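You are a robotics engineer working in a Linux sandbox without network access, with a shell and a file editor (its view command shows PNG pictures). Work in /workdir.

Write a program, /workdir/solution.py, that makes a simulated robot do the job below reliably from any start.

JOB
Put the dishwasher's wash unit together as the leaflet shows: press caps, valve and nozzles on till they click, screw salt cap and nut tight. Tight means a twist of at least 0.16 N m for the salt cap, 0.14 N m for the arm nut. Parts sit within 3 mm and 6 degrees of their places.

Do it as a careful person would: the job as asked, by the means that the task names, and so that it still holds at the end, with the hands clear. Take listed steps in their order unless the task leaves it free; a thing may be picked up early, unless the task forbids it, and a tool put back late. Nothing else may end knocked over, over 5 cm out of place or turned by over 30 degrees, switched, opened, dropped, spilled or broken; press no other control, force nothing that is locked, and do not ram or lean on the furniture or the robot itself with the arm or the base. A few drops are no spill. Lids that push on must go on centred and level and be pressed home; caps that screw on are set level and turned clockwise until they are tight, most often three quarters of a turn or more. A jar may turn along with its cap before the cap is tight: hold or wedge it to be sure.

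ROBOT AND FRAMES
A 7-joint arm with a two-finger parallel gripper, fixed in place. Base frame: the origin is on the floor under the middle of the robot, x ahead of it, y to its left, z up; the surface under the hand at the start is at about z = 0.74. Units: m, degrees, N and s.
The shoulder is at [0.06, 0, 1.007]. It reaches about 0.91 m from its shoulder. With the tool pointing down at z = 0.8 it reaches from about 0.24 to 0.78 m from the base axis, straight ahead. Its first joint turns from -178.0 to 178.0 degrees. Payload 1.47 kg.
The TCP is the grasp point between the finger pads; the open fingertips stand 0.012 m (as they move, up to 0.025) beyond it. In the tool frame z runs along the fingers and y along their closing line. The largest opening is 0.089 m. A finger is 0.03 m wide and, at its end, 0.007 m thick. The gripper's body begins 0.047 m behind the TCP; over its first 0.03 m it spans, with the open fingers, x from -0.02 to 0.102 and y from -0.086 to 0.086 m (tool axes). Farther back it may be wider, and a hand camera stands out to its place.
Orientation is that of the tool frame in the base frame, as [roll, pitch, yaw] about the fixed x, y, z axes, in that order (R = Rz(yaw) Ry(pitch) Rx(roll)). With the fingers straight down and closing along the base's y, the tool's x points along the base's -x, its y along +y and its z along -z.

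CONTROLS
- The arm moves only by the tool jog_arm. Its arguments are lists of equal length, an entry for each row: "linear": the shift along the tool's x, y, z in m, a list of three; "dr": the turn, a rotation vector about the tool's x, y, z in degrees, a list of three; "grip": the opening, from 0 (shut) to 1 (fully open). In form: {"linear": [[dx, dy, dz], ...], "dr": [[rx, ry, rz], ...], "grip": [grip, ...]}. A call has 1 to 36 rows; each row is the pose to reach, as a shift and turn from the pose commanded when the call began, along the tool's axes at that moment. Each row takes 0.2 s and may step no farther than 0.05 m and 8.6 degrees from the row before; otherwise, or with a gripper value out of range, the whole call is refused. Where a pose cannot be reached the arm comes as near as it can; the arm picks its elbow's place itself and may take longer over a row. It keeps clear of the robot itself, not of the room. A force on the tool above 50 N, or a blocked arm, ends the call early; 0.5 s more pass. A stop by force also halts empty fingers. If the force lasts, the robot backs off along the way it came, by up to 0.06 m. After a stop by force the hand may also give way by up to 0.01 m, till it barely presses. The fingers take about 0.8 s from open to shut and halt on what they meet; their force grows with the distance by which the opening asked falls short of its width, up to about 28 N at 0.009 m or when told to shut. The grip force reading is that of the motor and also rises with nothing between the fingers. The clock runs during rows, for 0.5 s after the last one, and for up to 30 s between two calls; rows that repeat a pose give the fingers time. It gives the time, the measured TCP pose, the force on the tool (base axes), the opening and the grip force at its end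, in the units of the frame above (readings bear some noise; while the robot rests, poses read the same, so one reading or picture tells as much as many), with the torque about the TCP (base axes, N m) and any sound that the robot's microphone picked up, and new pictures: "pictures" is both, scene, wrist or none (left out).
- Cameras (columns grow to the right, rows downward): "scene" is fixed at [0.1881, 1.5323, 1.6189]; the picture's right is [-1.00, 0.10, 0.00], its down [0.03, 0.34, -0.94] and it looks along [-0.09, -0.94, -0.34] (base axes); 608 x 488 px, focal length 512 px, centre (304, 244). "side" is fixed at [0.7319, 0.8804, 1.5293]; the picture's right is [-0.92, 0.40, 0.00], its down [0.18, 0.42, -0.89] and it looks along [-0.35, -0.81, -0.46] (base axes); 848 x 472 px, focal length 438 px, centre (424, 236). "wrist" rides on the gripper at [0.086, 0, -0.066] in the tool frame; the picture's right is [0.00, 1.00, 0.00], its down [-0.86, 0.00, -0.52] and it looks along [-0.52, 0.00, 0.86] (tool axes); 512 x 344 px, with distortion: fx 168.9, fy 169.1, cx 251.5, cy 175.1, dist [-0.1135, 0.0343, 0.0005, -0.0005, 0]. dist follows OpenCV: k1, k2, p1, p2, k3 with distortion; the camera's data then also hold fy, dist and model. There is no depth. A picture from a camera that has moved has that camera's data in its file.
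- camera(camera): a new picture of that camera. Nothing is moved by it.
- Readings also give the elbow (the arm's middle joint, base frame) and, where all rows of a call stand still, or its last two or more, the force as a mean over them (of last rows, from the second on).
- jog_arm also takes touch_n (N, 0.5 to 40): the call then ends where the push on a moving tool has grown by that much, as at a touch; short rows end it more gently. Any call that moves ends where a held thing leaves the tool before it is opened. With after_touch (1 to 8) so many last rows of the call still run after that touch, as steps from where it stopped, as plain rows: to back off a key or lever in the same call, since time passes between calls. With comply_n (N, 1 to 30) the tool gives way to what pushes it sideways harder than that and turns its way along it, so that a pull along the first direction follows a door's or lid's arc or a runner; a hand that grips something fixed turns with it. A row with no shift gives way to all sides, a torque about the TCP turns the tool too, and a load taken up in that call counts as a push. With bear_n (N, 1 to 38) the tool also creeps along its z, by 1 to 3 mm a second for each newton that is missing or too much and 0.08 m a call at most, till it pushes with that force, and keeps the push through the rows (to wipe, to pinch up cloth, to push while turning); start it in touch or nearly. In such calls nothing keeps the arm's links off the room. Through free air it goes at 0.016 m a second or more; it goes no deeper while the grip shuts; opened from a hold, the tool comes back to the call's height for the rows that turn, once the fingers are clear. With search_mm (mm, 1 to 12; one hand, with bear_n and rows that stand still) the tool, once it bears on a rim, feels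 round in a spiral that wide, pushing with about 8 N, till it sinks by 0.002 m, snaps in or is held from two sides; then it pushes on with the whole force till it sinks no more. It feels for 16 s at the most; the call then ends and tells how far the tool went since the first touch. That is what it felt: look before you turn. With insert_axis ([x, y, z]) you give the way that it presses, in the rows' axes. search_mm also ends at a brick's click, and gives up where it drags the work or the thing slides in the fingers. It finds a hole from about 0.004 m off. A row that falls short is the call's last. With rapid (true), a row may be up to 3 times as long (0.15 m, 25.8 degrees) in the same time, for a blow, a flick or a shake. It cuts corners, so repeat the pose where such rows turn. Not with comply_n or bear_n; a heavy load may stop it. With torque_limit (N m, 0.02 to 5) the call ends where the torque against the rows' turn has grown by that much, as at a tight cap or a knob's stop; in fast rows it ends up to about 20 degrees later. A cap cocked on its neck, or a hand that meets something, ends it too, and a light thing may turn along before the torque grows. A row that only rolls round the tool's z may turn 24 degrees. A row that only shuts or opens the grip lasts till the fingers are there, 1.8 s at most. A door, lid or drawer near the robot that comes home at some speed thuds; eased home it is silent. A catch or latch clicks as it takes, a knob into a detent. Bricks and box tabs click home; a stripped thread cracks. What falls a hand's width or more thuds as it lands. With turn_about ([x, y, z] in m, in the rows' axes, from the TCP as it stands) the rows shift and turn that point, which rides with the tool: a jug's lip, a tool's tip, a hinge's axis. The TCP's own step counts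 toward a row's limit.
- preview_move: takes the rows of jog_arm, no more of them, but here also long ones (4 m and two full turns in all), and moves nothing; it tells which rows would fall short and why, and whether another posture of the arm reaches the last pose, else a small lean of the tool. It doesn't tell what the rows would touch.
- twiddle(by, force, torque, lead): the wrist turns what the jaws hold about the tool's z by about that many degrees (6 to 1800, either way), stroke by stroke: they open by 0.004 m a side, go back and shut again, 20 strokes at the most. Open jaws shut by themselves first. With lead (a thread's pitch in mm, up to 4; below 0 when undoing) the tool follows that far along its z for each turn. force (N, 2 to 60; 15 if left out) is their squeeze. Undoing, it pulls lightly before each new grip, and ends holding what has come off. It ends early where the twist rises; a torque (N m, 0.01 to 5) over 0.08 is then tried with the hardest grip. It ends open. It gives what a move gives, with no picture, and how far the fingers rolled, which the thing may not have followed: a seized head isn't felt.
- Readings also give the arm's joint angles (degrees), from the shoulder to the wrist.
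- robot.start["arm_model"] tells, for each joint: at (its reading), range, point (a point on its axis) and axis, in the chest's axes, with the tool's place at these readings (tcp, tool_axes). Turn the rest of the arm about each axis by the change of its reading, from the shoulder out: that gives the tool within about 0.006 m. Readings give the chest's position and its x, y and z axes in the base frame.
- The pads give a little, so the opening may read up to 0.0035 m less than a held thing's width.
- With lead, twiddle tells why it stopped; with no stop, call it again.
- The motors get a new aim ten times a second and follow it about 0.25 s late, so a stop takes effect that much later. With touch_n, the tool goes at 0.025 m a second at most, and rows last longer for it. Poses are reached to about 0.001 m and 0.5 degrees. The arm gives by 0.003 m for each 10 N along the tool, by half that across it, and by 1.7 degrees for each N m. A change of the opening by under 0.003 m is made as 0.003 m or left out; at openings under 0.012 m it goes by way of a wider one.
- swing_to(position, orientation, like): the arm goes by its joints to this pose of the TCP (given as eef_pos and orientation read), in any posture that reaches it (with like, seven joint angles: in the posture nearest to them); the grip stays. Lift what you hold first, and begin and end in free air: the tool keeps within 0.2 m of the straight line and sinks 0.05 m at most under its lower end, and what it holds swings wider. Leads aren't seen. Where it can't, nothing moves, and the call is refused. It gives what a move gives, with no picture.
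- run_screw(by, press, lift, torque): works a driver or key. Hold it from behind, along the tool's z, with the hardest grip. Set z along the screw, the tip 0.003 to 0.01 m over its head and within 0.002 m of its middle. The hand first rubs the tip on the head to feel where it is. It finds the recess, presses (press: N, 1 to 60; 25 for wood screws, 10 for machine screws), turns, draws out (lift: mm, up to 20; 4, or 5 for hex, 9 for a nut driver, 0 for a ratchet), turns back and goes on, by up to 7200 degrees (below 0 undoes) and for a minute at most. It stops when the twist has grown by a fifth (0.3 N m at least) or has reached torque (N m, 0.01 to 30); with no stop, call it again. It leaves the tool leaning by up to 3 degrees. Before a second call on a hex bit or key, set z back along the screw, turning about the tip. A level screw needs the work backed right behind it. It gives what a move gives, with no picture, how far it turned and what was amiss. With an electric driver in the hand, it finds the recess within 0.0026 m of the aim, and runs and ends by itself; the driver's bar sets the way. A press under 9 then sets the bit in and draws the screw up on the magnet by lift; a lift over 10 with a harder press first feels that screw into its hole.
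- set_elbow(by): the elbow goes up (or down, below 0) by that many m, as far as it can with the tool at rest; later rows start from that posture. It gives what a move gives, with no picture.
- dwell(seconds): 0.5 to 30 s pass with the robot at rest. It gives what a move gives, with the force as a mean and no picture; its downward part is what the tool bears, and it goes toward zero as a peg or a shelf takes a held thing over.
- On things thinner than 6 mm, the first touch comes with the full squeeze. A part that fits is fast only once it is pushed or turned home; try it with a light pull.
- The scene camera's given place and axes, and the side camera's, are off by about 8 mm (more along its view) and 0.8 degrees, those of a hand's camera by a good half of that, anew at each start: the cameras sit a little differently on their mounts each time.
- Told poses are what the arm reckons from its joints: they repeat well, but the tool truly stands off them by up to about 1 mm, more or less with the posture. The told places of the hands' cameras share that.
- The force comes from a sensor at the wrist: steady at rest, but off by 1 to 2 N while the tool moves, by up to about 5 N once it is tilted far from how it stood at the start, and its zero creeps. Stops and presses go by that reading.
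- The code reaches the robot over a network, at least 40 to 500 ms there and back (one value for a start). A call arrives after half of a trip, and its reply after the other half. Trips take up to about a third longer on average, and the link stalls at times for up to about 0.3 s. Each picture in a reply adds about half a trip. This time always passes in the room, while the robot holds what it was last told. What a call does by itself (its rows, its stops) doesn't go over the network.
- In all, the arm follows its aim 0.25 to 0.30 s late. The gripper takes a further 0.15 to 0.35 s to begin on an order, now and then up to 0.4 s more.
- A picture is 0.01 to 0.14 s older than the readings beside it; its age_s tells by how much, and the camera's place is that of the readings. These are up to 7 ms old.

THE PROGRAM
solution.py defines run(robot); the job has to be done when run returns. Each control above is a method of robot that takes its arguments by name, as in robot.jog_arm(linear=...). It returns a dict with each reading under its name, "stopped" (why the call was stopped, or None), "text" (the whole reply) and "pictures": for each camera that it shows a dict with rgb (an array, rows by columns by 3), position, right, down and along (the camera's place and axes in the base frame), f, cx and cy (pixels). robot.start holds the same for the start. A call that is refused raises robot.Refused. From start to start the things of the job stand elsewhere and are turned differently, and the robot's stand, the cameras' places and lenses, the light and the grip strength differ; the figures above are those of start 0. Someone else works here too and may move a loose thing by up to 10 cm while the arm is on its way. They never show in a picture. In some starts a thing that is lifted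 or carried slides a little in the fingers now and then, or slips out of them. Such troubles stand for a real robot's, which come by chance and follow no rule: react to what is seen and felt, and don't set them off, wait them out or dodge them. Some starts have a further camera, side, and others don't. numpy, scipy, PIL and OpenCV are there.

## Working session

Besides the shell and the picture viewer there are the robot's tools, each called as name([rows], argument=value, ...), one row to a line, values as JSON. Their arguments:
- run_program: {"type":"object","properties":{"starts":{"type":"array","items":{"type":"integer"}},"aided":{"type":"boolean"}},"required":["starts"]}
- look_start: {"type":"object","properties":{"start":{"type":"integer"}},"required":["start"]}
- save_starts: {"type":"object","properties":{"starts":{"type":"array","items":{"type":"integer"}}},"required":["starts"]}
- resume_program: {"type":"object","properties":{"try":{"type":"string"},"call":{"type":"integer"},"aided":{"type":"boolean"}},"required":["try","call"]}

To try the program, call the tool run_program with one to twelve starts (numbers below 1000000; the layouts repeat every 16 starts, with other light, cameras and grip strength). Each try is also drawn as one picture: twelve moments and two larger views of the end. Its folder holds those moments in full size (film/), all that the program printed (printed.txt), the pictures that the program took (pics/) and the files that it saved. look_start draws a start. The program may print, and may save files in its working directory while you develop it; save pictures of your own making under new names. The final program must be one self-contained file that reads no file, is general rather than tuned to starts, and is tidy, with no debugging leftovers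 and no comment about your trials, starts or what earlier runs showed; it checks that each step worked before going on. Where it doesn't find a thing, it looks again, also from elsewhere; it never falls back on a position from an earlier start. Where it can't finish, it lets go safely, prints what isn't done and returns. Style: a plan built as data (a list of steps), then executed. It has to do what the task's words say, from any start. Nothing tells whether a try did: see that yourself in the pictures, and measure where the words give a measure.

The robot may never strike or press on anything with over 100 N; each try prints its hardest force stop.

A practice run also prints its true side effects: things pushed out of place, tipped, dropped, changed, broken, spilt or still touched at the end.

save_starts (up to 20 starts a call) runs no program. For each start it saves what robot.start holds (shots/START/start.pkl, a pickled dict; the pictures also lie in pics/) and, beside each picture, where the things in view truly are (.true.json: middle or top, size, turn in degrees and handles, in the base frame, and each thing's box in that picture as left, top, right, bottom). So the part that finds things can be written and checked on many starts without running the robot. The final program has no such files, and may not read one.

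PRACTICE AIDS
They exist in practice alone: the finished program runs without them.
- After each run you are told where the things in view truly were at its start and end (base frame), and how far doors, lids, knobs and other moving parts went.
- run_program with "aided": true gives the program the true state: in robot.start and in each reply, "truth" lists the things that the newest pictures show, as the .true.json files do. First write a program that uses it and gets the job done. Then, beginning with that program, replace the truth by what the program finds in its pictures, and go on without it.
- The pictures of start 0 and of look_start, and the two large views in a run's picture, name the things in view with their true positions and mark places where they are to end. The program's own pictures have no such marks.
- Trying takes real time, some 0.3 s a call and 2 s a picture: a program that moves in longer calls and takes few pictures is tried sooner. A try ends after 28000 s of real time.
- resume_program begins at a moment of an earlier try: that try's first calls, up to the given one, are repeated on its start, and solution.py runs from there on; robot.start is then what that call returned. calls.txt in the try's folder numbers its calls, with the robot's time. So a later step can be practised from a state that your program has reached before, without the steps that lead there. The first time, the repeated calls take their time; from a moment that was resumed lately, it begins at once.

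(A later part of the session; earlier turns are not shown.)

View /workdir/start0/pics/000_side.png

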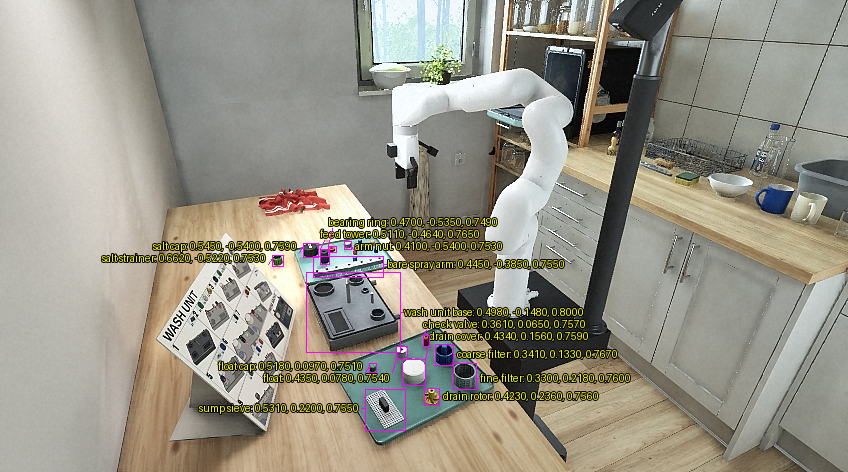

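```bash
cd /workdir && ls runs/008_start2 | head -20; sed -n 1,130p runs/008_start2/log.txt | cut -c1-260
```

```text
bench.pkl
cal.pkl
calls.txt
film
film.png
log.txt
p0003.pkl
p0005.pkl
p0007.pkl
p0009.pkl
p0011.pkl
p0013.pkl
p0015.pkl
p0017.pkl
p0019.pkl
p0021.pkl
p0023.pkl
p0025.pkl
p0027.pkl
p0029.pkl
  #1 t1 jog_arm 3  p[418.4, 331.7, 1100.5] F[-0.1, 0.0, -0.1] Tz0.00 w88.7/0 j3,7 2,-137
  #2 t6 jog_arm 22  p[426.4, 338.7, 1033.4] F[-1.5, 0.2, -0.3] Tz-0.06 w88.7/0 j3,7 10,-2
  #3 picture
  #4 t12 jog_arm 12  p[558.1, 24.2, 1033.9] F[-0.8, 0.2, -0.7] Tz0.00 w88.7/0 j3,7 -10,3
  #5 picture
  #6 t15 jog_arm 8  p[520.0, 193.4, 1033.9] F[-1.1, 0.1, -0.5] Tz-0.02 w88.7/0 j3,7 -1,0
  #7 picture
  #8 t17 jog_arm 8  p[425.8, 338.8, 1034.0] F[-1.3, 0.4, -0.2] Tz-0.07 w88.7/0 j3,7 9,-2
  #9 picture
  #10 t20 jog_arm 8  p[287.7, 443.7, 1033.6] F[-1.8, 0.4, -0.1] Tz-0.11 w88.7/0 j3,7 18,-5
  #11 picture
  #12 t23 jog_arm 8  p[122.1, 495.0, 1033.9] F[-1.6, 0.6, -0.1] Tz-0.10 w88.7/0 j3,7 27,-8
  #13 picture
  #14 t33 jog_arm 28  p[434.6, 347.4, 918.9] F[-0.3, 0.1, -0.1] Tz0.00 w88.7/0 j3,7 20,138
  #15 picture
  #16 t37 jog_arm 14  p[434.6, 347.7, 919.3] F[-0.3, 0.1, -0.3] Tz0.01 w88.7/0 j3,7 27,50
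  #17 picture
  #18 t41 jog_arm 14  p[435.0, 347.1, 918.6] F[-0.3, 0.1, -0.1] Tz0.00 w88.7/0 j3,7 36,-38
  #19 picture
  #20 t45 jog_arm 14  p[434.7, 347.5, 918.9] F[-0.3, 0.2, 0.0] Tz0.01 w88.7/0 j3,7 46,-126
  #21 picture
  #22 t52 jog_arm 17  p[268.0, 460.2, 897.8] F[-1.6, 0.3, 0.1] Tz-0.07 w88.7/0 j3,7 49,2
  #23 picture
  #24 t54 jog_arm 7  p[311.7, 603.5, 897.9] F[-1.4, 0.3, 0.0] Tz-0.06 w88.7/0 j3,7 37,19
  #25 picture
  #26 t57 jog_arm 7  p[170.3, 644.8, 898.4] F[-1.4, 0.3, 0.3] Tz-0.06 w88.7/0 j3,7 40,20
  #27 picture
  #28 t60 jog_arm 7  p[130.2, 499.9, 898.8] F[-1.5, 0.6, 0.2] Tz-0.07 w88.7/0 j3,7 58,3
  #29 picture
  #30 t92 jog_arm 20  p[571.7, 60.3, 898.6] F[-0.8, 0.3, -0.6] Tz0.00 w88.7/0 j3,7 18,1
  #31 picture
  #32 t95 jog_arm 7  p[716.9, 96.6, 898.2] F[-1.0, 0.2, -0.6] Tz0.00 w88.7/0 j3,7 19,10
  #33 picture
  #34 t97 jog_arm 7  p[679.4, 239.3, 898.7] F[-1.3, 0.3, -0.6] Tz-0.02 w88.7/0 j3,7 23,12
  #35 picture
  #36 t100 jog_arm 7  p[534.8, 199.2, 898.7] F[-1.1, 0.3, -0.4] Tz-0.03 w88.7/0 j3,7 29,3
  #37 picture
base [437.08 351.65 738.6 ] -121.46834921097117 leaflet [630.56 569.85 743.63] missing []
===== salt strainer (96, 52)
  #38 t132 jog_arm 15  p[749.2, 144.2, 813.7] F[-0.3, 0.1, -0.3] Tz0.01 w88.7/0 j3,7 27,-78
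  #39 picture
   nadir [0.1  0.53 1.18] 0.68
  #40 t135 jog_arm 10  p[733.3, 232.7, 801.9] F[-0.5, 0.3, -0.4] Tz0.02 w41.2/0 j3,7 31,-110
  #41 t137 jog_arm 5 {'touch_n': 4} p[733.4, 233.1, 783.8] F[-0.4, 0.2, -0.1] Tz0.01 w41.2/0 j3,7 31,-110
  #42 t138 jog_arm 1  p[733.5, 233.3, 784.2] F[-0.4, 0.2, 0.2] Tz0.01 w32.5/28 j3,7 31,-110
   in hand [-5.79  0.11 40.19] roll 120 tilt 0
  #43 picture
   seen 0.51 -0.7 0.87 77 1.0
  #44 t144 jog_arm 19  p[435.6, 246.2, 845.2] F[-0.2, 0.2, 0.1] Tz0.01 w32.5/29 j3,7 31,4
  #45 picture
   seen 0.5 -0.5 0.95 81 1.0
   base [ 0.04 -0.17  0.18] -0.05 1.0 185
  #46 t146 jog_arm 5  p[435.1, 245.2, 833.8] F[-0.4, 0.2, -0.1] Tz0.02 w32.5/28 j3,7 31,5
   over [-1.06 -0.34 14.83]
  #47 t150 jog_arm 18 {'touch_n': 3} p[436.1, 246.2, 820.5] F[-0.2, 0.1, 0.5] Tz0.01 w32.5/28 j3,7 30,6 stopped in row 17: the force on the tool changed by as much as was asked; the commanded pose now lies on the row's line, as far along as the tool got
   probe [0. 0.] foot [-0.12  0.62  1.54] True
  #48 t152 jog_arm 3 {'touch_n': 6} p[436.6, 246.4, 820.5] F[-0.5, 0.0, 0.2] Tz0.01 w32.5/28 j3,7 30,6 stopped in row 3: the force on the tool changed by as much as was asked; the commanded pose now lies on the row's line, as far along as the tool got
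   deeper [0.38 0.82 1.54]
  #49 t153 jog_arm 3 {'touch_n': 6} p[437.3, 246.5, 820.5] F[-0.5, 0.1, 0.2] Tz0.01 w32.5/28 j3,7 30,7 stopped in row 3: the force on the tool changed by as much as was asked; the commanded pose now lies on the row's line, as far along as the tool got
   deeper [1.08 0.92 1.54]
  #50 t154 jog_arm 1  p[436.7, 245.9, 820.4] F[-0.2, 0.2, 0.1] Tz0.01 w41.2/0 j3,7 30,6
  #51 t156 jog_arm 4  p[436.3, 245.7, 860.9] F[-0.3, 0.3, -0.4] Tz0.01 w41.2/0 j3,7 31,3
  #52 picture
   check [0.71 0.2  1.98] -0.0 0.7 105 1.0
===== float (30, 60)
  #53 t160 jog_arm 15  p[320.2, 462.3, 806.9] F[-0.3, 0.2, -0.3] Tz0.01 w41.2/0 j3,7 39,-28
  #54 picture
   nadir [ 0.06  0.44 -0.66] 1.0
  #55 t164 jog_arm 10  p[296.7, 546.6, 794.8] F[-0.3, 0.0, -0.2] Tz0.01 w35.2/0 j3,7 29,15
  #56 t166 jog_arm 6 {'touch_n': 4} p[297.2, 546.0, 772.3] F[-0.2, 0.0, 0.0] Tz0.01 w35.2/0 j3,7 28,15
  #57 t167 jog_arm 1  p[297.1, 546.0, 772.5] F[-0.3, 0.0, 0.0] Tz0.01 w25.6/28 j3,7 28,15
   in hand [ 0.89 -0.42 28.5 ] roll 0 tilt 0
  #58 picture
   seen 0.6 2.5 0.52 44 0.0
  #59 t172 jog_arm 19  p[470.9, 294.2, 852.1] F[-0.3, 0.1, -0.3] Tz0.01 w25.6/28 j3,7 14,49
  #60 picture
   seen 0.56 -2.4 0.73 45 0.85
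   base [-0.06 -0.03 -0.49] 0.06 1.0 228
  #61 t175 jog_arm 5  p[471.0, 294.0, 841.0] F[0.0, 0.6, 0.3] Tz0.01 w25.6/28 j3,7 14,50
   over [-0.46 -0.73 34.22]
  #62 t176 jog_arm 22 {'touch_n': 3} p[471.0, 295.4, 840.9] F[0.5, 0.6, 0.3] Tz0.01 w25.6/28 j3,7 14,50 stopped in row 3: the force on the tool changed by as much as was asked; the commanded pose now lies on the row's line, as far along as the tool got
   probe [0. 0.] foot [-0.59  0.5  34.11] True
  #63 t181 jog_arm 23 {'touch_n': 3} p[472.2, 294.4, 808.4] F[-0.4, 0.3, 0.0] Tz0.01 w25.6/29 j3,7 13,50 stopped in row 21: the force on the tool changed by as much as was asked; the commanded pose now lies on the row's line, as far along as the tool got
   probe [0. 0.] foot [ 0.44 -0.33  1.6 ] True
  #64 t183 jog_arm 3 {'touch_n': 6} p[472.3, 294.5, 808.4] F[-0.3, 0.4, 0.3] Tz0.01 w25.6/28 j3,7 13,50 stopped in row 3: the force on the tool changed by as much as was asked; the commanded pose now lies on the row's line, as far along as the tool got
   deeper [ 0.54 -0.23  1.6 ]
  #65 t184 jog_arm 3 {'touch_n': 6} p[472.5, 294.6, 808.4] F[-0.4, 0.2, 0.3] Tz0.01 w25.6/27 j3,7 13,50 stopped in row 3: the force on the tool changed by as much as was asked; the commanded pose now lies on the row's line, as far along as the tool got
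   deeper [ 0.69 -0.12  1.6 ]
  #66 t186 jog_arm 1  p[472.4, 294.5, 808.4] F[-0.6, 0.2, -0.1] Tz0.02 w34.4/0 j3,7 13,50
  #67 t187 jog_arm 4  p[471.6, 294.3, 860.4] F[-0.4, 0.2, -0.3] Tz0.01 w34.4/0 j3,7 14,49
  #68 picture
   check [ 0.46 -0.28  0.37] -0.0 0.73 75 1.0
===== drain rotor (-94, 52)
  #69 t192 jog_arm 16  p[153.4, 553.6, 832.0] F[-0.1, 0.3, -0.3] Tz0.02 w34.4/0 j3,7 35,15
  #70 picture
   nadir [ 0.28  0.08 -0.26] 1.0
  #71 t196 jog_arm 8  p[168.7, 640.1, 800.3] F[-0.3, 0.3, -0.1] Tz0.01 w22.4/0 j3,7 30,14
  #72 t197 jog_arm 5 {'touch_n': 4} p[169.2, 639.8, 782.2] F[-0.4, 0.3, 0.0] Tz0.01 w22.4/0 j3,7 29,14
  #73 t199 jog_arm 1  p[169.2, 639.8, 782.1] F[-0.3, 0.4, -0.1] Tz0.01 w14.1/28 j3,7 29,14
   in hand [ 0.21  0.08 38.1 ] roll 0 tilt 0
  #74 picture
   seen 0.23 -2.5 0.7 60 0.34
  #75 t204 jog_arm 18  p[529.7, 403.7, 853.9] F[-0.2, 0.3, 0.0] Tz0.01 w14.1/28 j3,7 21,9
  #76 picture
   seen 0.99 -1.2 0.82 60 0.93
   base [-0.24  0.25  0.11] 0.0 0.97 151
  #77 t206 jog_arm 5  p[529.9, 404.4, 842.0] F[-0.3, 0.4, -0.2] Tz0.01 w14.1/28 j3,7 21,9
   over [-0.08 -0.21 25.49]
  #78 t211 jog_arm 21 {'touch_n': 3} p[530.1, 404.6, 818.1] F[0.2, 0.3, 0.4] Tz0.01 w14.1/28 j3,7 20,10 stopped in row 20: the force on the tool changed by as much as was asked; the commanded pose now lies on the row's line, as far along as the tool got
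   probe [0. 0.] foot [ 0.12 -0.01  1.59] True
  #79 t212 jog_arm 3 {'touch_n': 6} p[530.3, 404.8, 818.1] F[-1.2, -0.8, 4.6] Tz0.03 w14.1/28 j3,7 20,9
   deeper [0.32 0.19 1.59]
  #80 t213 jog_arm 1 {'touch_n': 6} p[530.4, 404.8, 818.1] F[-1.2, -0.8, 4.9] Tz0.02 w14.1/28 j3,7 20,9
   deeper [0.38 0.24 1.59]
  #81 t215 jog_arm 1  p[530.3, 404.8, 818.0] F[-0.4, 0.4, 0.0] Tz0.01 w22.8/0 j3,7 20,9
  #82 t216 jog_arm 4  p[530.0, 404.8, 854.2] F[-0.1, 0.3, -0.2] Tz0.00 w22.8/0 j3,7 21,9
  #83 picture
   check [1.29 1.34 2.66] -0.0 0.83 114 1.0
===== salt cap (96, 52)
  #84 t221 jog_arm 14  p[749.5, 110.4, 819.4] F[0.0, 0.2, 0.0] Tz0.01 w22.8/0 j3,7 16,-38
  #85 picture
   nadir [ 0.15 -0.3  -0.41] 0.83
  #86 t224 jog_arm 11  p[795.6, 178.5, 807.3] F[-0.5, 0.2, -0.4] Tz0.00 w60.0/0 j3,7 9,4
  #87 t227 jog_arm 7 {'touch_n': 4} p[795.7, 178.9, 782.0] F[-0.6, 0.3, -0.3] Tz0.00 w60.0/0 j3,7 9,5
  #88 t229 jog_arm 1  p[795.7, 178.8, 782.3] F[-0.6, 0.3, -0.4] Tz0.00 w51.1/28 j3,7 9,5
   in hand [-3.58  0.02 38.71] roll 0 tilt 15
  #89 picture
   seen 1.2 -0.5 0.92 63 0.87
  #90 t236 jog_arm 29  p[194.7, 646.3, 801.5] F[-1.1, 0.5, 0.0] Tz-0.03 w51.1/27 j3,7 30,-0
  #91 t239 jog_arm 15 {'touch_n': 3} p[195.2, 646.7, 782.6] F[-0.9, 0.8, 0.9] Tz-0.04 w51.1/28 j3,7 29,0 stopped in row 11: the force on the tool changed by as much as was asked; the commanded pose now lies on the row's line, as far along as the tool got
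```

```bash
cd /workdir && sed -n 130,290p runs/008_start2/log.txt | sed 's/stopped in row \([0-9]*\): the force on the tool changed by as much as was asked.*/TOUCH \1/' | cut -c1-230
```

```text
  #91 t239 jog_arm 15 {'touch_n': 3} p[195.2, 646.7, 782.6] F[-0.9, 0.8, 0.9] Tz-0.04 w51.1/28 j3,7 29,0 TOUCH 11
  #92 t240 jog_arm 1  p[195.2, 646.7, 782.6] F[-1.0, 0.5, 0.1] Tz-0.03 w60.4/0 j3,7 29,0
  #93 t242 jog_arm 4  p[195.2, 646.1, 832.3] F[-0.9, 0.5, -0.2] Tz-0.03 w60.4/0 j3,7 32,-1
  #94 t244 jog_arm 6  p[176.9, 566.9, 818.2] F[-0.2, 0.2, -0.2] Tz0.00 w60.4/0 j3,7 29,13
  #95 picture
   nadir [ 0.13  1.   -0.38] 0.83
  #96 t247 jog_arm 8  p[194.9, 653.3, 806.6] F[-0.2, 0.1, -0.3] Tz0.01 w60.4/0 j3,7 26,11
  #97 t249 jog_arm 6 {'touch_n': 4} p[195.1, 653.5, 783.7] F[-0.1, 0.1, -0.2] Tz0.01 w60.4/0 j3,7 25,11
  #98 t251 jog_arm 1  p[195.1, 653.5, 784.1] F[-0.2, 0.2, 0.0] Tz0.01 w52.1/27 j3,7 25,11
   in hand [ 0.03 -0.01 40.1 ] roll 0 tilt 0
  #99 picture
   seen 1.11 -1.5 1.0 65 0.89
  #100 t257 jog_arm 24  p[431.1, 242.9, 856.1] F[0.0, 0.3, -0.2] Tz-0.01 w52.1/27 j3,7 35,-147
  #101 picture
   seen 0.66 3.3 0.68 62 0.82
   base [0.36 0.12 0.38] -0.13 0.98 247
  #102 t260 jog_arm 6  p[431.0, 242.9, 832.7] F[-0.4, 0.1, -0.3] Tz0.01 w52.1/27 j3,7 34,-145
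   over [-0.2   0.09 13.81]
  #103 t263 jog_arm 18 {'touch_n': 3} p[431.4, 242.7, 827.1] F[-0.4, 0.1, 0.3] Tz-0.02 w52.1/27 j3,7 34,-144 TOUCH 13
   probe [0. 0.] foot [ 0.27 -0.11  8.21] True
  #104 t264 jog_arm 7 {'touch_n': 6} p[431.4, 242.7, 827.1] F[-0.3, 0.0, 0.1] Tz-0.02 w52.1/28 j3,7 34,-144 TOUCH 3
   deeper [ 0.27 -0.11  8.21]
  #105 t266 jog_arm 7 {'touch_n': 6} p[431.4, 242.7, 827.1] F[-0.2, 0.2, -0.2] Tz-0.02 w52.1/28 j3,7 34,-144 TOUCH 4
   deeper [ 0.27 -0.11  8.21]
  #106 t274 jog_arm 24 {'torque_limit': 0.1} p[431.4, 242.7, 825.1] F[-0.5, 0.2, -0.3] Tz0.03 w52.1/27 j3,7 16,45
   stroke 24 192 F [-0.3  0.  -0.1] T 0.05 foot [ 0.12 -0.09  6.22]
  #107 t275 jog_arm 1  p[431.4, 242.7, 825.2] F[-0.5, 0.1, -0.1] Tz0.01 w60.0/0 j3,7 16,45
  #108 t281 jog_arm 23  p[431.8, 242.5, 825.0] F[-0.4, 0.1, -0.3] Tz0.00 w60.0/0 j3,7 32,-128
  #109 t283 jog_arm 1  p[431.8, 242.6, 825.1] F[-0.5, 0.1, -0.3] Tz0.00 w51.7/27 j3,7 32,-128
  #110 t291 jog_arm 24 {'torque_limit': 0.1} p[430.9, 242.8, 823.0] F[-4.1, -1.0, 3.0] Tz0.03 w51.7/28 j3,7 13,60
   stroke 24 383 F [-3.9 -1.2  3.2] T 0.05 foot [-0.43 -0.09  4.12]
  #111 t293 jog_arm 1  p[430.8, 242.8, 823.0] F[-0.5, 0.1, -0.3] Tz0.01 w60.8/0 j3,7 13,60
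  #112 t299 jog_arm 25  p[431.2, 242.4, 822.7] F[-0.7, 0.0, -0.4] Tz0.01 w60.8/0 j3,7 31,-128
  #113 t301 jog_arm 1  p[431.2, 242.6, 822.9] F[-0.6, 0.1, 0.0] Tz0.00 w51.7/28 j3,7 31,-128
  #114 t307 jog_arm 24 {'torque_limit': 0.1} p[431.3, 242.7, 821.3] F[-0.6, 0.5, 0.0] Tz-0.13 w51.7/28 j3,7 17,6 stopped in row 18: the torque grew by the amount asked; the commanded pose is now the measured one
   stroke 24 520 F [-0.4  0.3  0.2] T -0.11 foot [ 0.23 -0.21  2.42]
  #115 t308 jog_arm 3  p[431.3, 242.8, 821.3] F[-0.4, -0.1, -0.3] Tz0.16 w51.7/28 j3,7 17,8
   nudge F [-0.2 -0.3 -0.1] T 0.18 28.7
  #116 t310 jog_arm 3  p[431.3, 242.8, 821.3] F[-0.6, -0.2, -0.3] Tz0.19 w51.7/27 j3,7 17,11
   nudge F [-0.4 -0.4 -0.1] T 0.21 25.8
  #117 t311 jog_arm 3  p[431.3, 242.8, 821.3] F[-0.8, -0.3, -0.4] Tz0.24 w51.7/27 j3,7 16,14
   nudge F [-0.6 -0.5 -0.2] T 0.26 22.7
  #118 t312 jog_arm 1  p[431.3, 242.8, 821.3] F[-0.8, 0.0, -0.3] Tz0.02 w60.8/0 j3,7 16,14
  #119 t314 jog_arm 4  p[431.3, 242.4, 861.3] F[-0.8, 0.0, -0.4] Tz0.00 w60.8/0 j3,7 17,12
  #120 picture
   check [ 0.83 -0.19  1.61] -0.0 0.85 88 0.86
===== float cap (30, 60)
  #121 t319 jog_arm 17  p[357.1, 538.6, 802.9] F[-0.6, -0.1, -0.5] Tz0.01 w60.8/0 j3,7 29,-32
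  #122 picture
   nadir [-0.05  0.18  0.09] 0.95
  #123 t322 jog_arm 10  p[332.8, 621.9, 790.6] F[-0.7, 0.2, -0.4] Tz0.01 w24.9/0 j3,7 20,8
  #124 t324 jog_arm 5 {'touch_n': 4} p[332.6, 622.2, 772.2] F[-0.7, 0.1, -0.2] Tz0.01 w24.9/0 j3,7 20,9
  #125 t325 jog_arm 1  p[332.9, 622.4, 772.5] F[-0.6, 0.0, -0.4] Tz0.01 w15.6/28 j3,7 20,9
   in hand [ 1.62  2.68 28.5 ] roll 0 tilt 0
  #126 picture
   seen 1.11 -0.3 0.71 17 0.68
  #127 t330 jog_arm 19  p[470.3, 293.8, 852.4] F[-0.7, 0.0, -0.4] Tz0.01 w15.6/28 j3,7 13,3
  #128 picture
   seen 0.9 9.1 0.81 16 1.0
   base [-0.45 -0.27 -0.21] 0.02 0.93 237
  #129 t332 jog_arm 5  p[470.2, 293.6, 840.8] F[-0.7, 0.0, 0.2] Tz0.01 w15.6/28 j3,7 13,3
   over [-0.58  0.02  7.23]
  #130 t335 jog_arm 16 {'touch_n': 3} p[471.0, 293.7, 840.2] F[-0.8, -0.1, -0.4] Tz0.00 w15.6/28 j3,7 13,3 TOUCH 8
   probe [0. 0.] foot [ 0.18  0.09 33.13] True
  #131 t339 jog_arm 16 {'touch_n': 3} p[470.9, 293.7, 835.8] F[-0.7, 0.0, 0.3] Tz0.02 w15.6/28 j3,7 13,4 TOUCH 15
   probe [-0.3 -0.1] foot [ 0.08  0.08 28.73] True
  #132 t340 jog_arm 3 {'touch_n': 6} p[471.1, 293.7, 835.8] F[-0.8, 0.0, 0.2] Tz0.02 w15.6/28 j3,7 13,4 TOUCH 3
   deeper [ 0.28  0.08 28.73]
  #133 t342 jog_arm 3 {'touch_n': 6} p[471.1, 293.7, 835.8] F[-0.8, 0.0, 0.3] Tz0.02 w15.6/28 j3,7 13,4 TOUCH 3
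   deeper [ 0.28  0.08 28.73]
  #134 t343 jog_arm 1  p[471.2, 293.7, 835.7] F[-0.5, -0.1, -0.2] Tz0.02 w24.9/0 j3,7 13,4
  #135 t344 jog_arm 2  p[472.0, 294.8, 853.0] F[-0.7, 0.0, -0.4] Tz0.01 w24.9/0 j3,7 13,3
  #136 t346 jog_arm 1  p[472.0, 294.8, 852.9] F[-0.6, -0.1, -0.7] Tz0.01 w0.0/22 j3,7 13,3
  #137 t348 jog_arm 8 {'touch_n': 3} p[471.9, 294.6, 846.3] F[-0.8, 0.0, 0.3] Tz0.01 w0.0/22 j3,7 13,3 TOUCH 7
   top met [-0.52 -0.05  0.12]
  #138 t350 jog_arm 4  p[471.9, 294.5, 846.2] F[-1.3, -0.1, 4.5] Tz0.01 w0.0/22 j3,7 13,3
   press 10 F [-0.82 -0.28  4.89] radial 0.8 give 0.59 2.48 moved [ 0.  -0.1 -0.1]
  #139 t351 jog_arm 4  p[471.9, 294.7, 846.0] F[-2.6, -2.3, 9.5] Tz0.01 w0.0/22 j3,7 13,4
   press 18 F [-1.88 -2.11 10.02] radial 2.8 give 1.72 5.95 moved [ 0.   0.1 -0.3]
  #140 t353 jog_arm 5  p[471.6, 294.5, 844.6] F[-2.7, -2.0, 13.6] Tz0.02 w0.0/22 j3,7 13,4 heard: snap
   press 26 F [-2.05 -1.89 14.42] radial 2.8 give 2.81 9.02 moved [-0.3 -0.1 -1.7]
  #141 t355 jog_arm 7  p[472.2, 294.5, 885.8] F[-0.8, 0.1, -0.6] Tz0.00 w0.0/22 j3,7 14,2
  #142 t357 jog_arm 1  p[472.2, 294.6, 885.7] F[-0.8, 0.0, -0.6] Tz0.00 w40.1/0 j3,7 14,2
  #143 picture
   check [ 0.32  0.04 -1.22] 0.0 0.94 36 1.0
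===== drain cover (-94, 52)
  #144 t361 jog_arm 15  p[271.0, 517.6, 817.7] F[-0.7, 0.0, -0.3] Tz0.01 w40.1/0 j3,7 30,-32
  #145 picture
   nadir [-0.09 -0.14 -2.39] 1.0
  #146 t364 jog_arm 9  p[237.4, 597.0, 805.9] F[-0.6, 0.0, -0.2] Tz0.01 w64.8/0 j3,7 21,10
  #147 t367 jog_arm 8 {'touch_n': 4} p[236.9, 596.9, 775.3] F[-0.7, 0.0, -0.2] Tz0.01 w64.8/0 j3,7 20,11
  #148 t369 jog_arm 1  p[237.2, 597.0, 775.7] F[-0.7, -0.2, -0.2] Tz0.01 w55.7/28 j3,7 20,11
   in hand [-0.47 -0.57 31.7 ] roll 0 tilt 0
  #149 picture
   seen 0.93 3.7 0.91 43 0.27
  #150 t373 jog_arm 17  p[530.6, 404.4, 848.8] F[-0.7, 0.2, -0.6] Tz0.02 w55.7/27 j3,7 11,5
  #151 picture
   seen 0.66 3.9 0.86 44 0.43
   base [-0.01 -0.15  0.14] 0.09 0.99 106
  #152 t376 jog_arm 6  p[530.8, 405.1, 822.0] F[-0.6, 0.1, -0.6] Tz0.00 w55.7/27 j3,7 11,5
   over [ 0.53  0.54 11.59]
  #153 t379 jog_arm 17 {'touch_n': 3} p[530.4, 404.6, 812.9] F[-0.5, 0.2, 0.2] Tz0.01 w55.7/28 j3,7 11,6 TOUCH 14
   probe [0. 0.] foot [0.09 0.08 2.49] True
  #154 t381 jog_arm 3 {'touch_n': 6} p[530.9, 405.0, 812.7] F[-1.3, -0.5, 5.3] Tz0.01 w55.7/28 j3,7 11,6
   deeper [0.63 0.52 2.29]
  #155 t382 jog_arm 1 {'touch_n': 6} p[530.9, 405.0, 812.7] F[-1.3, -0.6, 5.4] Tz0.01 w55.7/28 j3,7 11,6
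   deeper [0.63 0.52 2.29]
  #156 t384 jog_arm 1  p[530.7, 404.8, 812.7] F[-0.6, 0.1, -0.3] Tz0.01 w64.8/0 j3,7 11,6
  #157 t385 jog_arm 3  p[530.5, 404.1, 842.6] F[-0.6, 0.1, -0.4] Tz0.01 w64.8/0 j3,7 11,5
  #158 t387 jog_arm 1  p[530.6, 404.2, 842.5] F[-0.5, 0.1, -0.6] Tz0.01 w0.0/23 j3,7 11,5
  #159 t389 jog_arm 8 {'touch_n': 3} p[530.8, 404.5, 836.1] F[-0.7, -0.2, 0.4] Tz0.02 w0.0/22 j3,7 11,5 TOUCH 7
   top met [ 0.16 -0.28  0.21]
  #160 t391 jog_arm 4  p[530.8, 404.5, 836.0] F[-0.8, 0.0, 3.8] Tz0.01 w0.0/22 j3,7 11,5
   press 10 F [-0.19 -0.06  4.07] radial 0.2 give 0.68 2.46 moved [ 0.   0.  -0.1]
  #161 t392 jog_arm 5  p[530.6, 404.6, 835.8] F[-0.5, -0.4, 7.2] Tz0.01 w0.0/22 j3,7 11,5
   press 18 F [ 0.19 -0.5   7.58] radial 0.2 give 1.59 6.16 moved [-0.2  0.1 -0.3]
  #162 t394 jog_arm 5  p[530.7, 404.6, 835.0] F[-1.5, -0.4, 12.9] Tz-0.01 w0.0/22 j3,7 11,5 heard: snap
   press 26 F [-0.94 -0.54 13.27] radial 1.1 give 2.97 10.52 moved [-0.1  0.1 -1.1]
  #163 t396 jog_arm 7  p[530.3, 404.9, 875.8] F[-0.8, 0.1, -0.4] Tz0.00 w0.0/23 j3,7 12,5
  #164 t398 jog_arm 1  p[530.4, 404.8, 875.7] F[-0.7, 0.1, -0.4] Tz0.01 w40.1/0 j3,7 12,5
  #165 picture
   check [ 0.24  0.05 -1.34] 0.0 0.98 87 1.0
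===== fine filter (-88, -50)
  #166 t403 jog_arm 16  p[111.6, 470.7, 819.7] F[-0.8, 0.0, -0.5] Tz0.01 w40.1/0 j3,7 31,9
  #167 picture
   nadir [ 0.12  0.27 -0.08] 0.88
  #168 t405 jog_arm 8  p[121.4, 557.0, 807.8] F[-0.6, 0.0, -0.2] Tz0.02 w61.9/0 j3,7 28,13
  #169 t408 jog_arm 7 {'touch_n': 4} p[121.8, 557.2, 781.4] F[-0.9, 0.0, -0.2] Tz0.01 w61.9/0 j3,7 26,14
  #170 t410 jog_arm 1  p[121.7, 557.2, 781.5] F[-0.8, 0.0, -0.2] Tz0.01 w52.8/28 j3,7 26,14
   in hand [ 0.37  0.71 37.5 ] roll 0 tilt 0
  #171 picture
   seen 0.38 -0.1 0.88 93 0.86
  #172 t414 jog_arm 16  p[439.8, 452.8, 840.9] F[-0.6, -0.1, -0.4] Tz0.01 w52.8/28 j3,7 16,7
  #173 picture
   seen 0.59 -0.0 0.95 93 0.74
   base [ 0.36 -0.04 -0.2 ] -0.03 0.96 95
  #174 t416 jog_arm 5  p[439.3, 452.2, 829.8] F[-0.5, -0.1, -0.5] Tz0.01 w52.8/28 j3,7 16,7
   over [-1.03 -0.37 13.79]
  #175 t420 jog_arm 18 {'touch_n': 3} p[441.0, 453.0, 824.4] F[-0.2, 0.8, -1.3] Tz0.02 w52.8/28 j3,7 16,7 TOUCH 12
   probe [0. 0.] foot [0.88 0.68 8.39] True
  #176 t421 jog_arm 7 {'touch_n': 6} p[441.0, 453.3, 823.2] F[-0.5, 0.3, -0.5] Tz0.01 w52.8/28 j3,7 16,7 TOUCH 5
   deeper [0.88 0.98 7.19]
  #177 t423 jog_arm 7 {'touch_n': 6} p[441.0, 453.3, 822.7] F[-0.2, 0.7, -1.1] Tz0.02 w52.8/27 j3,7 16,7 TOUCH 4
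   deeper [0.92 1.03 6.69]
  #178 t424 jog_arm 1  p[441.0, 453.3, 822.8] F[-0.6, 0.2, -0.1] Tz0.01 w61.6/0 j3,7 16,7
  #179 t426 jog_arm 4  p[441.2, 452.4, 863.5] F[-0.5, 0.1, -0.3] Tz0.01 w61.6/0 j3,7 17,6
  #180 picture
   check [0.2  0.87 4.09] -0.0 0.5 135 0.77
===== check valve (-32, 60)
  #181 t430 jog_arm 10  p[224.2, 401.4, 814.9] F[-0.4, -0.1, -0.4] Tz0.01 w61.6/0 j3,7 27,5
  #182 picture
   nadir [-0.18 -0.01  0.23] 1.0
  #183 t432 jog_arm 8  p[258.2, 482.0, 802.8] F[-0.3, 0.1, -0.2] Tz0.01 w24.9/0 j3,7 24,10
  #184 t434 jog_arm 6 {'touch_n': 4} p[258.1, 482.0, 782.2] F[-0.3, 0.0, 0.0] Tz0.02 w24.9/0 j3,7 23,11
  #185 t436 jog_arm 1  p[258.1, 481.9, 782.2] F[-0.4, -0.1, 0.0] Tz0.02 w15.6/27 j3,7 23,11
   in hand [ 0.71  0.3  38.2 ] roll 0 tilt 0
  #186 picture
   seen 0.03 -1.0 0.58 33 0.43
  #187 t440 jog_arm 15  p[504.4, 345.8, 837.6] F[-0.5, -0.1, -0.4] Tz0.01 w15.6/28 j3,7 13,5
  #188 picture
   seen -0.09 -0.8 0.67 33 0.8
```

```bash
cd /workdir && sed -n 290,400p runs/008_start2/log.txt | sed 's/stopped in row \([0-9]*\): the force on the tool changed by as much as was asked.*/TOUCH \1/' | cut -c1-200
```

```text
   seen -0.09 -0.8 0.67 33 0.8
   base [-0.44  0.25  0.09] -0.02 1.0 98
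  #189 t443 jog_arm 5  p[504.2, 346.6, 826.9] F[0.5, 0.6, 0.4] Tz0.00 w15.6/28 j3,7 13,5
   over [ 0.07 -0.35 10.09]
  #190 t445 jog_arm 17 {'touch_n': 3} p[504.1, 346.8, 825.2] F[0.3, -0.1, 0.5] Tz0.01 w15.6/29 j3,7 13,5 TOUCH 8
   probe [0. 0.] foot [-0.08 -0.19  8.39] True
  #191 t448 jog_arm 16 {'touch_n': 3} p[504.1, 346.8, 825.0] F[0.4, -0.4, -0.2] Tz0.01 w15.6/28 j3,7 13,5 TOUCH 10
   probe [0.1 0.3] foot [-0.08 -0.19  8.19] True
  #192 t450 jog_arm 16 {'touch_n': 3} p[504.2, 347.0, 826.6] F[0.3, -0.7, -0.1] Tz0.01 w15.6/28 j3,7 13,5 TOUCH 7
   probe [0.1 0.4] foot [ 0.09 -0.19  9.79] True
  #193 t452 jog_arm 16 {'touch_n': 3} p[504.3, 346.9, 826.8] F[-1.0, -2.5, 1.0] Tz0.00 w15.6/28 j3,7 13,5 TOUCH 8
   probe [0.1 0.4] foot [0.13 0.   9.99] True
  #194 t455 jog_arm 16 {'touch_n': 3} p[504.3, 347.4, 826.7] F[0.8, -1.5, -0.3] Tz0.01 w15.6/28 j3,7 13,6 TOUCH 9
   probe [-0.2  0.5] foot [0.47 0.17 9.9 ] True
  #195 t458 jog_arm 16 {'touch_n': 3} p[504.7, 347.4, 825.9] F[1.5, -1.1, -0.4] Tz0.00 w15.6/28 j3,7 13,5 TOUCH 10
   probe [-0.3  0.4] foot [0.45 0.6  9.1 ] True
  #196 t460 jog_arm 16 {'touch_n': 3} p[502.5, 348.2, 826.4] F[-0.3, 0.0, 0.2] Tz0.00 w15.6/28 j3,7 13,5 TOUCH 9
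   probe [-0.4  0.4] foot [-1.54  1.24  9.6 ] True
  #197 t463 jog_arm 16 {'touch_n': 3} p[504.3, 347.2, 824.0] F[2.2, 0.9, -1.8] Tz0.00 w15.6/28 j3,7 13,5 TOUCH 10
   probe [-0.4  0.4] foot [0.32 0.28 7.2 ] True
  #198 t466 jog_arm 16 {'touch_n': 3} p[504.2, 347.5, 826.4] F[2.0, -0.4, -0.3] Tz0.01 w15.6/28 j3,7 13,6 TOUCH 9
   probe [-0.4  0.4] foot [0.09 0.3  9.59] True
  #199 t468 jog_arm 16 {'touch_n': 3} p[504.1, 347.0, 826.2] F[2.1, -0.3, -0.1] Tz0.00 w15.6/28 j3,7 13,5 TOUCH 10
   probe [-0.6  0.2] foot [0.13 0.17 9.4 ] True
  #200 t470 jog_arm 16 {'touch_n': 3} p[500.9, 347.8, 827.3] F[-0.3, 0.0, -0.1] Tz0.01 w15.6/28 j3,7 13,5 TOUCH 3
   probe [-0.6  0.2] foot [-3.34  0.77 10.49] True
  #201 t473 jog_arm 17 {'touch_n': 3} p[504.0, 346.9, 824.6] F[0.2, 0.4, -0.5] Tz0.01 w15.6/28 j3,7 13,5 TOUCH 11
   probe [-0.6  0.2] foot [-0.19 -0.19  7.79] True
  #202 t475 jog_arm 16 {'touch_n': 3} p[503.9, 347.1, 826.8] F[0.1, 0.0, 0.2] Tz0.01 w15.6/28 j3,7 13,6 TOUCH 5
   probe [-0.6  0.3] foot [-0.29  0.01  9.99] True
  #203 t477 jog_arm 16 {'touch_n': 3} p[503.6, 347.1, 826.4] F[1.4, -1.5, -0.3] Tz0.01 w15.6/28 j3,7 13,5 TOUCH 9
   probe [-0.5  0.6] foot [-0.24  0.21  9.6 ] True
  #204 t480 jog_arm 16 {'touch_n': 3} p[504.1, 347.0, 826.3] F[-0.4, 0.0, -0.1] Tz0.01 w15.6/28 j3,7 13,5 TOUCH 9
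   probe [ 0.5 -0.6] foot [-0.22  0.07  9.49] True
  #205 t482 jog_arm 16 {'touch_n': 3} p[503.9, 347.2, 826.8] F[-0.7, 0.6, -0.2] Tz0.00 w15.6/28 j3,7 13,5 TOUCH 8
   probe [ 0.5 -0.6] foot [-0.21  0.01  9.99] True
  #206 t485 jog_arm 16 {'touch_n': 3} p[504.1, 346.9, 825.4] F[-2.0, 1.1, 0.3] Tz0.01 w15.6/28 j3,7 13,5 TOUCH 11
   probe [ 0.5 -0.6] foot [0.13 0.07 8.6 ] True
  #207 t487 jog_arm 16 {'touch_n': 3} p[504.6, 346.9, 825.9] F[-1.8, 1.7, 0.3] Tz0.01 w15.6/28 j3,7 13,5 TOUCH 8
   probe [ 0.5 -0.6] foot [ 0.33 -0.08  9.09] True
  #208 t490 jog_arm 16 {'touch_n': 3} p[505.8, 344.8, 826.8] F[-0.3, 0.2, 0.1] Tz0.01 w15.6/28 j3,7 13,5 TOUCH 9
   probe [ 0.2 -0.8] foot [ 1.95 -2.19 10.  ] True
  #209 t493 jog_arm 16 {'touch_n': 3} p[504.3, 346.9, 824.3] F[0.5, 1.0, -0.5] Tz0.01 w15.6/28 j3,7 13,5 TOUCH 11
   probe [ 0.2 -0.8] foot [ 0.35 -0.17  7.5 ] True
  #210 t494 jog_arm 16 {'touch_n': 3} p[503.9, 346.4, 826.6] F[0.5, 0.7, -0.3] Tz0.01 w15.6/28 j3,7 13,5 TOUCH 3
   probe [ 0.  -0.8] foot [-0.28 -0.59  9.79] True
  #211 t497 jog_arm 16 {'touch_n': 3} p[503.5, 346.4, 824.9] F[2.2, -1.1, -0.2] Tz0.00 w15.6/28 j3,7 13,6 TOUCH 10
   probe [-0.5  0.7] foot [-0.6  -0.7   8.09] True
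  #212 t499 jog_arm 16 {'touch_n': 3} p[503.5, 347.0, 826.1] F[2.2, -1.6, 0.4] Tz0.00 w15.6/28 j3,7 13,6 TOUCH 8
   probe [-0.5  0.7] foot [-0.49 -0.35  9.29] True
  #213 t500 jog_arm 16 {'touch_n': 3} p[503.8, 346.6, 826.4] F[0.7, -0.9, 1.0] Tz0.00 w15.6/28 j3,7 13,5 TOUCH 2
   probe [-0.5  0.7] foot [-0.44 -0.43  9.59] True
  #214 t503 jog_arm 16 {'touch_n': 3} p[504.1, 347.0, 825.4] F[-0.8, -2.4, 1.2] Tz0.01 w15.6/28 j3,7 13,6 TOUCH 10
   probe [-0.4  0.8] foot [ 0.11 -0.02  8.6 ] True
   TROUBLE the check valve does not go onto its seat
  #215 picture
  #216 t508 jog_arm 15  p[258.2, 491.9, 801.6] F[-0.2, 0.1, -0.2] Tz0.00 w15.6/28 j3,7 25,11
  #217 t510 jog_arm 15 {'touch_n': 3} p[258.4, 492.4, 781.8] F[-0.1, 0.2, 0.3] Tz0.01 w15.6/28 j3,7 24,12 TOUCH 10
  #218 t512 jog_arm 1  p[258.4, 492.4, 781.8] F[-0.2, 0.1, -0.1] Tz0.01 w24.3/0 j3,7 24,12
  #219 t513 jog_arm 4  p[258.6, 492.2, 832.2] F[-0.1, 0.4, -0.5] Tz0.01 w24.3/0 j3,7 26,9
  #220 t516 jog_arm 6  p[226.2, 412.1, 813.6] F[0.0, 0.2, -0.1] Tz0.01 w24.3/0 j3,7 28,6
  #221 picture
   nadir [-0.67  0.26  0.25] 1.0
  #222 t519 jog_arm 8  p[258.6, 493.3, 801.6] F[-0.1, 0.2, -0.1] Tz0.01 w24.3/0 j3,7 25,12
  #223 t521 jog_arm 6 {'touch_n': 4} p[258.6, 493.3, 780.5] F[0.0, 0.2, 0.0] Tz0.01 w24.3/0 j3,7 24,13
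  #224 t522 jog_arm 1  p[258.6, 493.5, 780.9] F[-0.2, 0.1, 0.1] Tz0.01 w15.6/28 j3,7 24,13
   in hand [-0.17  0.23 36.9 ] roll 0 tilt 0
  #225 picture
   seen 0.06 -2.0 0.41 34 0.42
  #226 t526 jog_arm 15  p[504.1, 347.2, 835.6] F[-0.3, 0.1, -0.2] Tz0.01 w15.6/28 j3,7 14,6
  #227 picture
   seen -0.3 0.2 0.67 33 0.77
   base [-0.03 -0.19  0.16] 0.02 0.99 95
  #228 t529 jog_arm 5  p[504.8, 347.5, 825.8] F[1.1, 0.8, 0.6] Tz0.01 w15.6/28 j3,7 14,6
   over [ 0.35  0.27 10.13]
  #229 t532 jog_arm 17 {'touch_n': 3} p[505.1, 347.8, 823.2] F[2.6, 2.2, 0.2] Tz0.02 w15.6/28 j3,7 14,6 TOUCH 11
   probe [0. 0.] foot [0.51 0.22 7.53] True
  #230 t533 jog_arm 16 {'touch_n': 3} p[503.8, 347.2, 825.3] F[2.4, 1.0, 0.0] Tz0.00 w15.6/28 j3,7 14,6 TOUCH 3
   probe [-0.1  0. ] foot [-0.69 -0.3   9.63] True
  #231 t536 jog_arm 16 {'touch_n': 3} p[504.1, 347.0, 822.5] F[1.1, 0.8, -2.1] Tz0.01 w15.6/28 j3,7 14,6 TOUCH 11
   probe [-0.1  0. ] foot [-0.64 -0.29  6.83] True
  #232 t538 jog_arm 16 {'touch_n': 3} p[503.8, 347.5, 825.7] F[0.1, -0.1, -0.3] Tz0.02 w15.6/28 j3,7 14,6 TOUCH 5
   probe [0. 0.] foot [-0.66 -0.14 10.03] True
  #233 t540 jog_arm 17 {'touch_n': 3} p[504.8, 347.4, 823.8] F[-0.1, 0.2, -0.3] Tz0.02 w15.6/28 j3,7 14,6 TOUCH 11
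   probe [0. 0.] foot [ 0.13 -0.08  8.13] True
  #234 t543 jog_arm 16 {'touch_n': 3} p[504.3, 347.4, 824.0] F[0.4, 0.0, 0.0] Tz0.01 w15.6/28 j3,7 14,6 TOUCH 9
   probe [-0.2  0.4] foot [ 0.1  -0.04  8.33] True
  #235 t546 jog_arm 16 {'touch_n': 3} p[504.8, 347.4, 824.0] F[0.8, -0.6, 0.4] Tz0.01 w15.6/28 j3,7 14,6 TOUCH 9
   probe [-0.2  0.5] foot [ 0.13 -0.08  8.33] True
  #236 t548 jog_arm 16 {'touch_n': 3} p[505.1, 347.6, 825.1] F[1.6, -1.0, 0.2] Tz0.02 w15.6/28 j3,7 14,6 TOUCH 7
   probe [-0.2  0.5] foot [0.52 0.11 9.43] True
  #237 t550 jog_arm 16 {'touch_n': 3} p[504.7, 347.6, 824.6] F[1.7, -1.7, 0.1] Tz0.01 w15.6/28 j3,7 14,6 TOUCH 9
   probe [-0.2  0.5] foot [0.26 0.14 8.93] True
  #238 t553 jog_arm 16 {'touch_n': 3} p[502.6, 349.9, 825.6] F[-0.2, 0.2, 0.2] Tz0.01 w15.6/28 j3,7 14,6 TOUCH 9
   probe [-0.3  0.5] foot [-1.92  2.54  9.93] True
  #239 t556 jog_arm 16 {'touch_n': 3} p[505.2, 347.4, 823.2] F[0.5, 0.8, -0.5] Tz0.01 w15.6/28 j3,7 14,6 TOUCH 11
   probe [-0.3  0.5] foot [0.68 0.04 7.53] True
  #240 t557 jog_arm 16 {'touch_n': 3} p[505.0, 347.8, 825.1] F[0.6, -0.1, 0.3] Tz0.02 w15.6/27 j3,7 14,6 TOUCH 3
   probe [-0.3  0.5] foot [0.45 0.17 9.43] True
  #241 t560 jog_arm 16 {'touch_n': 3} p[504.9, 347.4, 824.9] F[1.6, -1.6, 1.8] Tz0.02 w15.6/28 j3,7 14,6 TOUCH 8
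   probe [-0.3  0.5] foot [0.4  0.13 9.23] True
  #242 t561 jog_arm 16 {'touch_n': 3} p[504.2, 347.8, 825.5] F[0.4, -0.6, 0.0] Tz0.01 w15.6/28 j3,7 14,6 TOUCH 2
   probe [-0.3  0.5] foot [-0.17  0.47  9.83] True
  #243 t564 jog_arm 16 {'touch_n': 3} p[504.7, 347.2, 824.3] F[0.6, 1.6, -0.1] Tz0.01 w15.6/28 j3,7 14,6 TOUCH 10
   probe [ 0.1 -0.7] foot [0.3  0.01 8.63] True
  #244 t566 jog_arm 16 {'touch_n': 3} p[505.0, 347.4, 824.0] F[0.5, 1.1, -0.2] Tz0.01 w15.6/28 j3,7 14,6 TOUCH 10
   probe [ 0.  -0.7] foot [ 0.27 -0.21  8.33] True
  #245 t569 jog_arm 16 {'touch_n': 3} p[504.6, 346.8, 824.7] F[1.6, 2.4, -0.1] Tz0.02 w15.6/28 j3,7 14,6 TOUCH 10
   probe [ 0.  -0.7] foot [ 0.15 -0.43  9.03] True
  #246 t572 jog_arm 16 {'touch_n': 3} p[504.2, 347.0, 823.1] F[1.3, 1.7, -0.4] Tz0.02 w15.6/28 j3,7 14,6 TOUCH 11
   probe [-0.7  0.5] foot [-0.22 -0.69  7.43] True
```

```bash
cd /workdir && for s in 10 11 12 14; do echo "--- $s"; awk '/===== blue nozzle \(-45/,/===== blue nozzle \(-77/' runs/008_start$s/log.txt | grep -v '^  #' | cut -c1-150 | head -40; done
```

```text
--- 10
--- 11
===== blue nozzle (-45, 0)
   nadir [0.42 0.12 0.31] 0.9
   in hand [ 1.47  0.25 28.04] roll 0 tilt 0
   seen -0.16 -2.4 1.0 14 1.0
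   seen -0.26 -2.5 1.0 16 1.0
   base [ 0.06 -0.02  0.07] -0.13 0.99 99
   arm [-0.19  0.41  0.03] -4.91 0.64 78
   over [-0.83  0.44  9.76]
   probe [0. 0.] foot [ 0.09 -0.44 72.57] True
   probe [0.  0.2] foot [-0.33 -0.02 72.56] True
   probe [0.2 0.2] foot [ 0.15 -0.54 72.97] True
   probe [0.2 0.3] foot [-0.5   0.64 73.27] True
   probe [0.3 0.2] foot [ 1.29 -0.01 74.96] True
   probe [0.3 0.2] foot [-0.08  0.88 72.86] True
   probe [0.3 0.2] foot [-0.   -0.1  72.66] True
   probe [0.4 0.3] foot [ 0.47 -0.17 72.97] True
   probe [0.3 0.4] foot [ 0.66  0.71 71.96] True
   probe [0.2 0.4] foot [ 0.07  0.23 71.07] True
   deeper [-0.06  0.23 70.27]
   deeper [-0.16  0.43 69.77]
   top met [ 0.77  0.25 -5.75]
   press 10 F [0.23 0.05 0.45] radial -0.2 give 0.63 -1.31 moved [ 0.37 -0.35 -4.05]
   press 18 F [ 0.47 -0.1   0.29] radial -0.2 give 0.45 -1.09 moved [-0.73 -1.25 -8.75]
   press 26 F [0.14 0.38 0.41] radial -0.4 give 0.56 -0.9 moved [ -1.63  -2.65 -15.75]
   press 33 F [-1.79 -1.85 11.  ] radial 2.6 give 2.21 5.83 moved [ -2.33  -2.85 -18.15]
   press 39 F [-3.47 -3.79 21.82] radial 5.1 give 4.21 13.17 moved [ -2.63  -2.95 -18.65]
   press 44 F [-4.81 -5.07 30.26] radial 7.0 give 6.02 18.88 moved [ -2.83  -3.25 -19.15]
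   NO CLICK
   check [ 0.15  0.35 -1.78] -0.0 0.22 27 0.0
===== blue nozzle (45, 0)
   nadir [0.48 0.35 0.4 ] 0.9
   in hand [-1.65  0.47 28.49] roll 0 tilt 0
   seen -0.42 -1.9 1.0 15 1.0
   seen -0.54 -1.8 1.0 17 1.0
   base [0.27 0.16 0.38] 0.07 0.96 130
   arm [-0.15  0.01  0.04] -4.92 0.24 85
   over [0.95 0.33 9.15]
   probe [0. 0.] foot [-0.25  0.34 64.45] True
   top met [-0.12 -0.06 -3.9 ]
   press 10 F [-0.07  0.3   0.2 ] radial -0.2 give -0.18 -0.13 moved [-0.32 -0.86 -2.8 ]
--- 12
--- 14
```

```bash
cd /workdir && grep -n "left the tool" runs/008_start*/log.txt | cut -c1-260; grep -n "SLID" -B3 runs/008_start*/log.txt | grep -v "#" | cut -c1-140 | head -40; cat runs/008_start2/printed.txt | head -30
```

```text
runs/008_start9/log.txt:527:  #329 t657 jog_arm 12  p[155.0, 792.9, 859.3] F[0.4, -0.2, -0.3] Tz0.05 w0.0/20 j3,7 4,49 stopped in row 6: the held thing left the tool; the commanded pose is now the measured one
runs/008_start9/log.txt:528:   TROUBLE the arm did not get there (stopped in row 6: the held thing left the tool; the commanded pose is now the measured one)
runs/008_start12/log.txt-942-   seen -0.88 2.6 0.76 45 1.0
runs/008_start12/log.txt:943:   SLID 0.002342276302362609
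--
runs/008_start3/log.txt-561-   seen 1.25 0.7 0.94 54 1.0
runs/008_start3/log.txt:562:   SLID 0.002021356573357359
```

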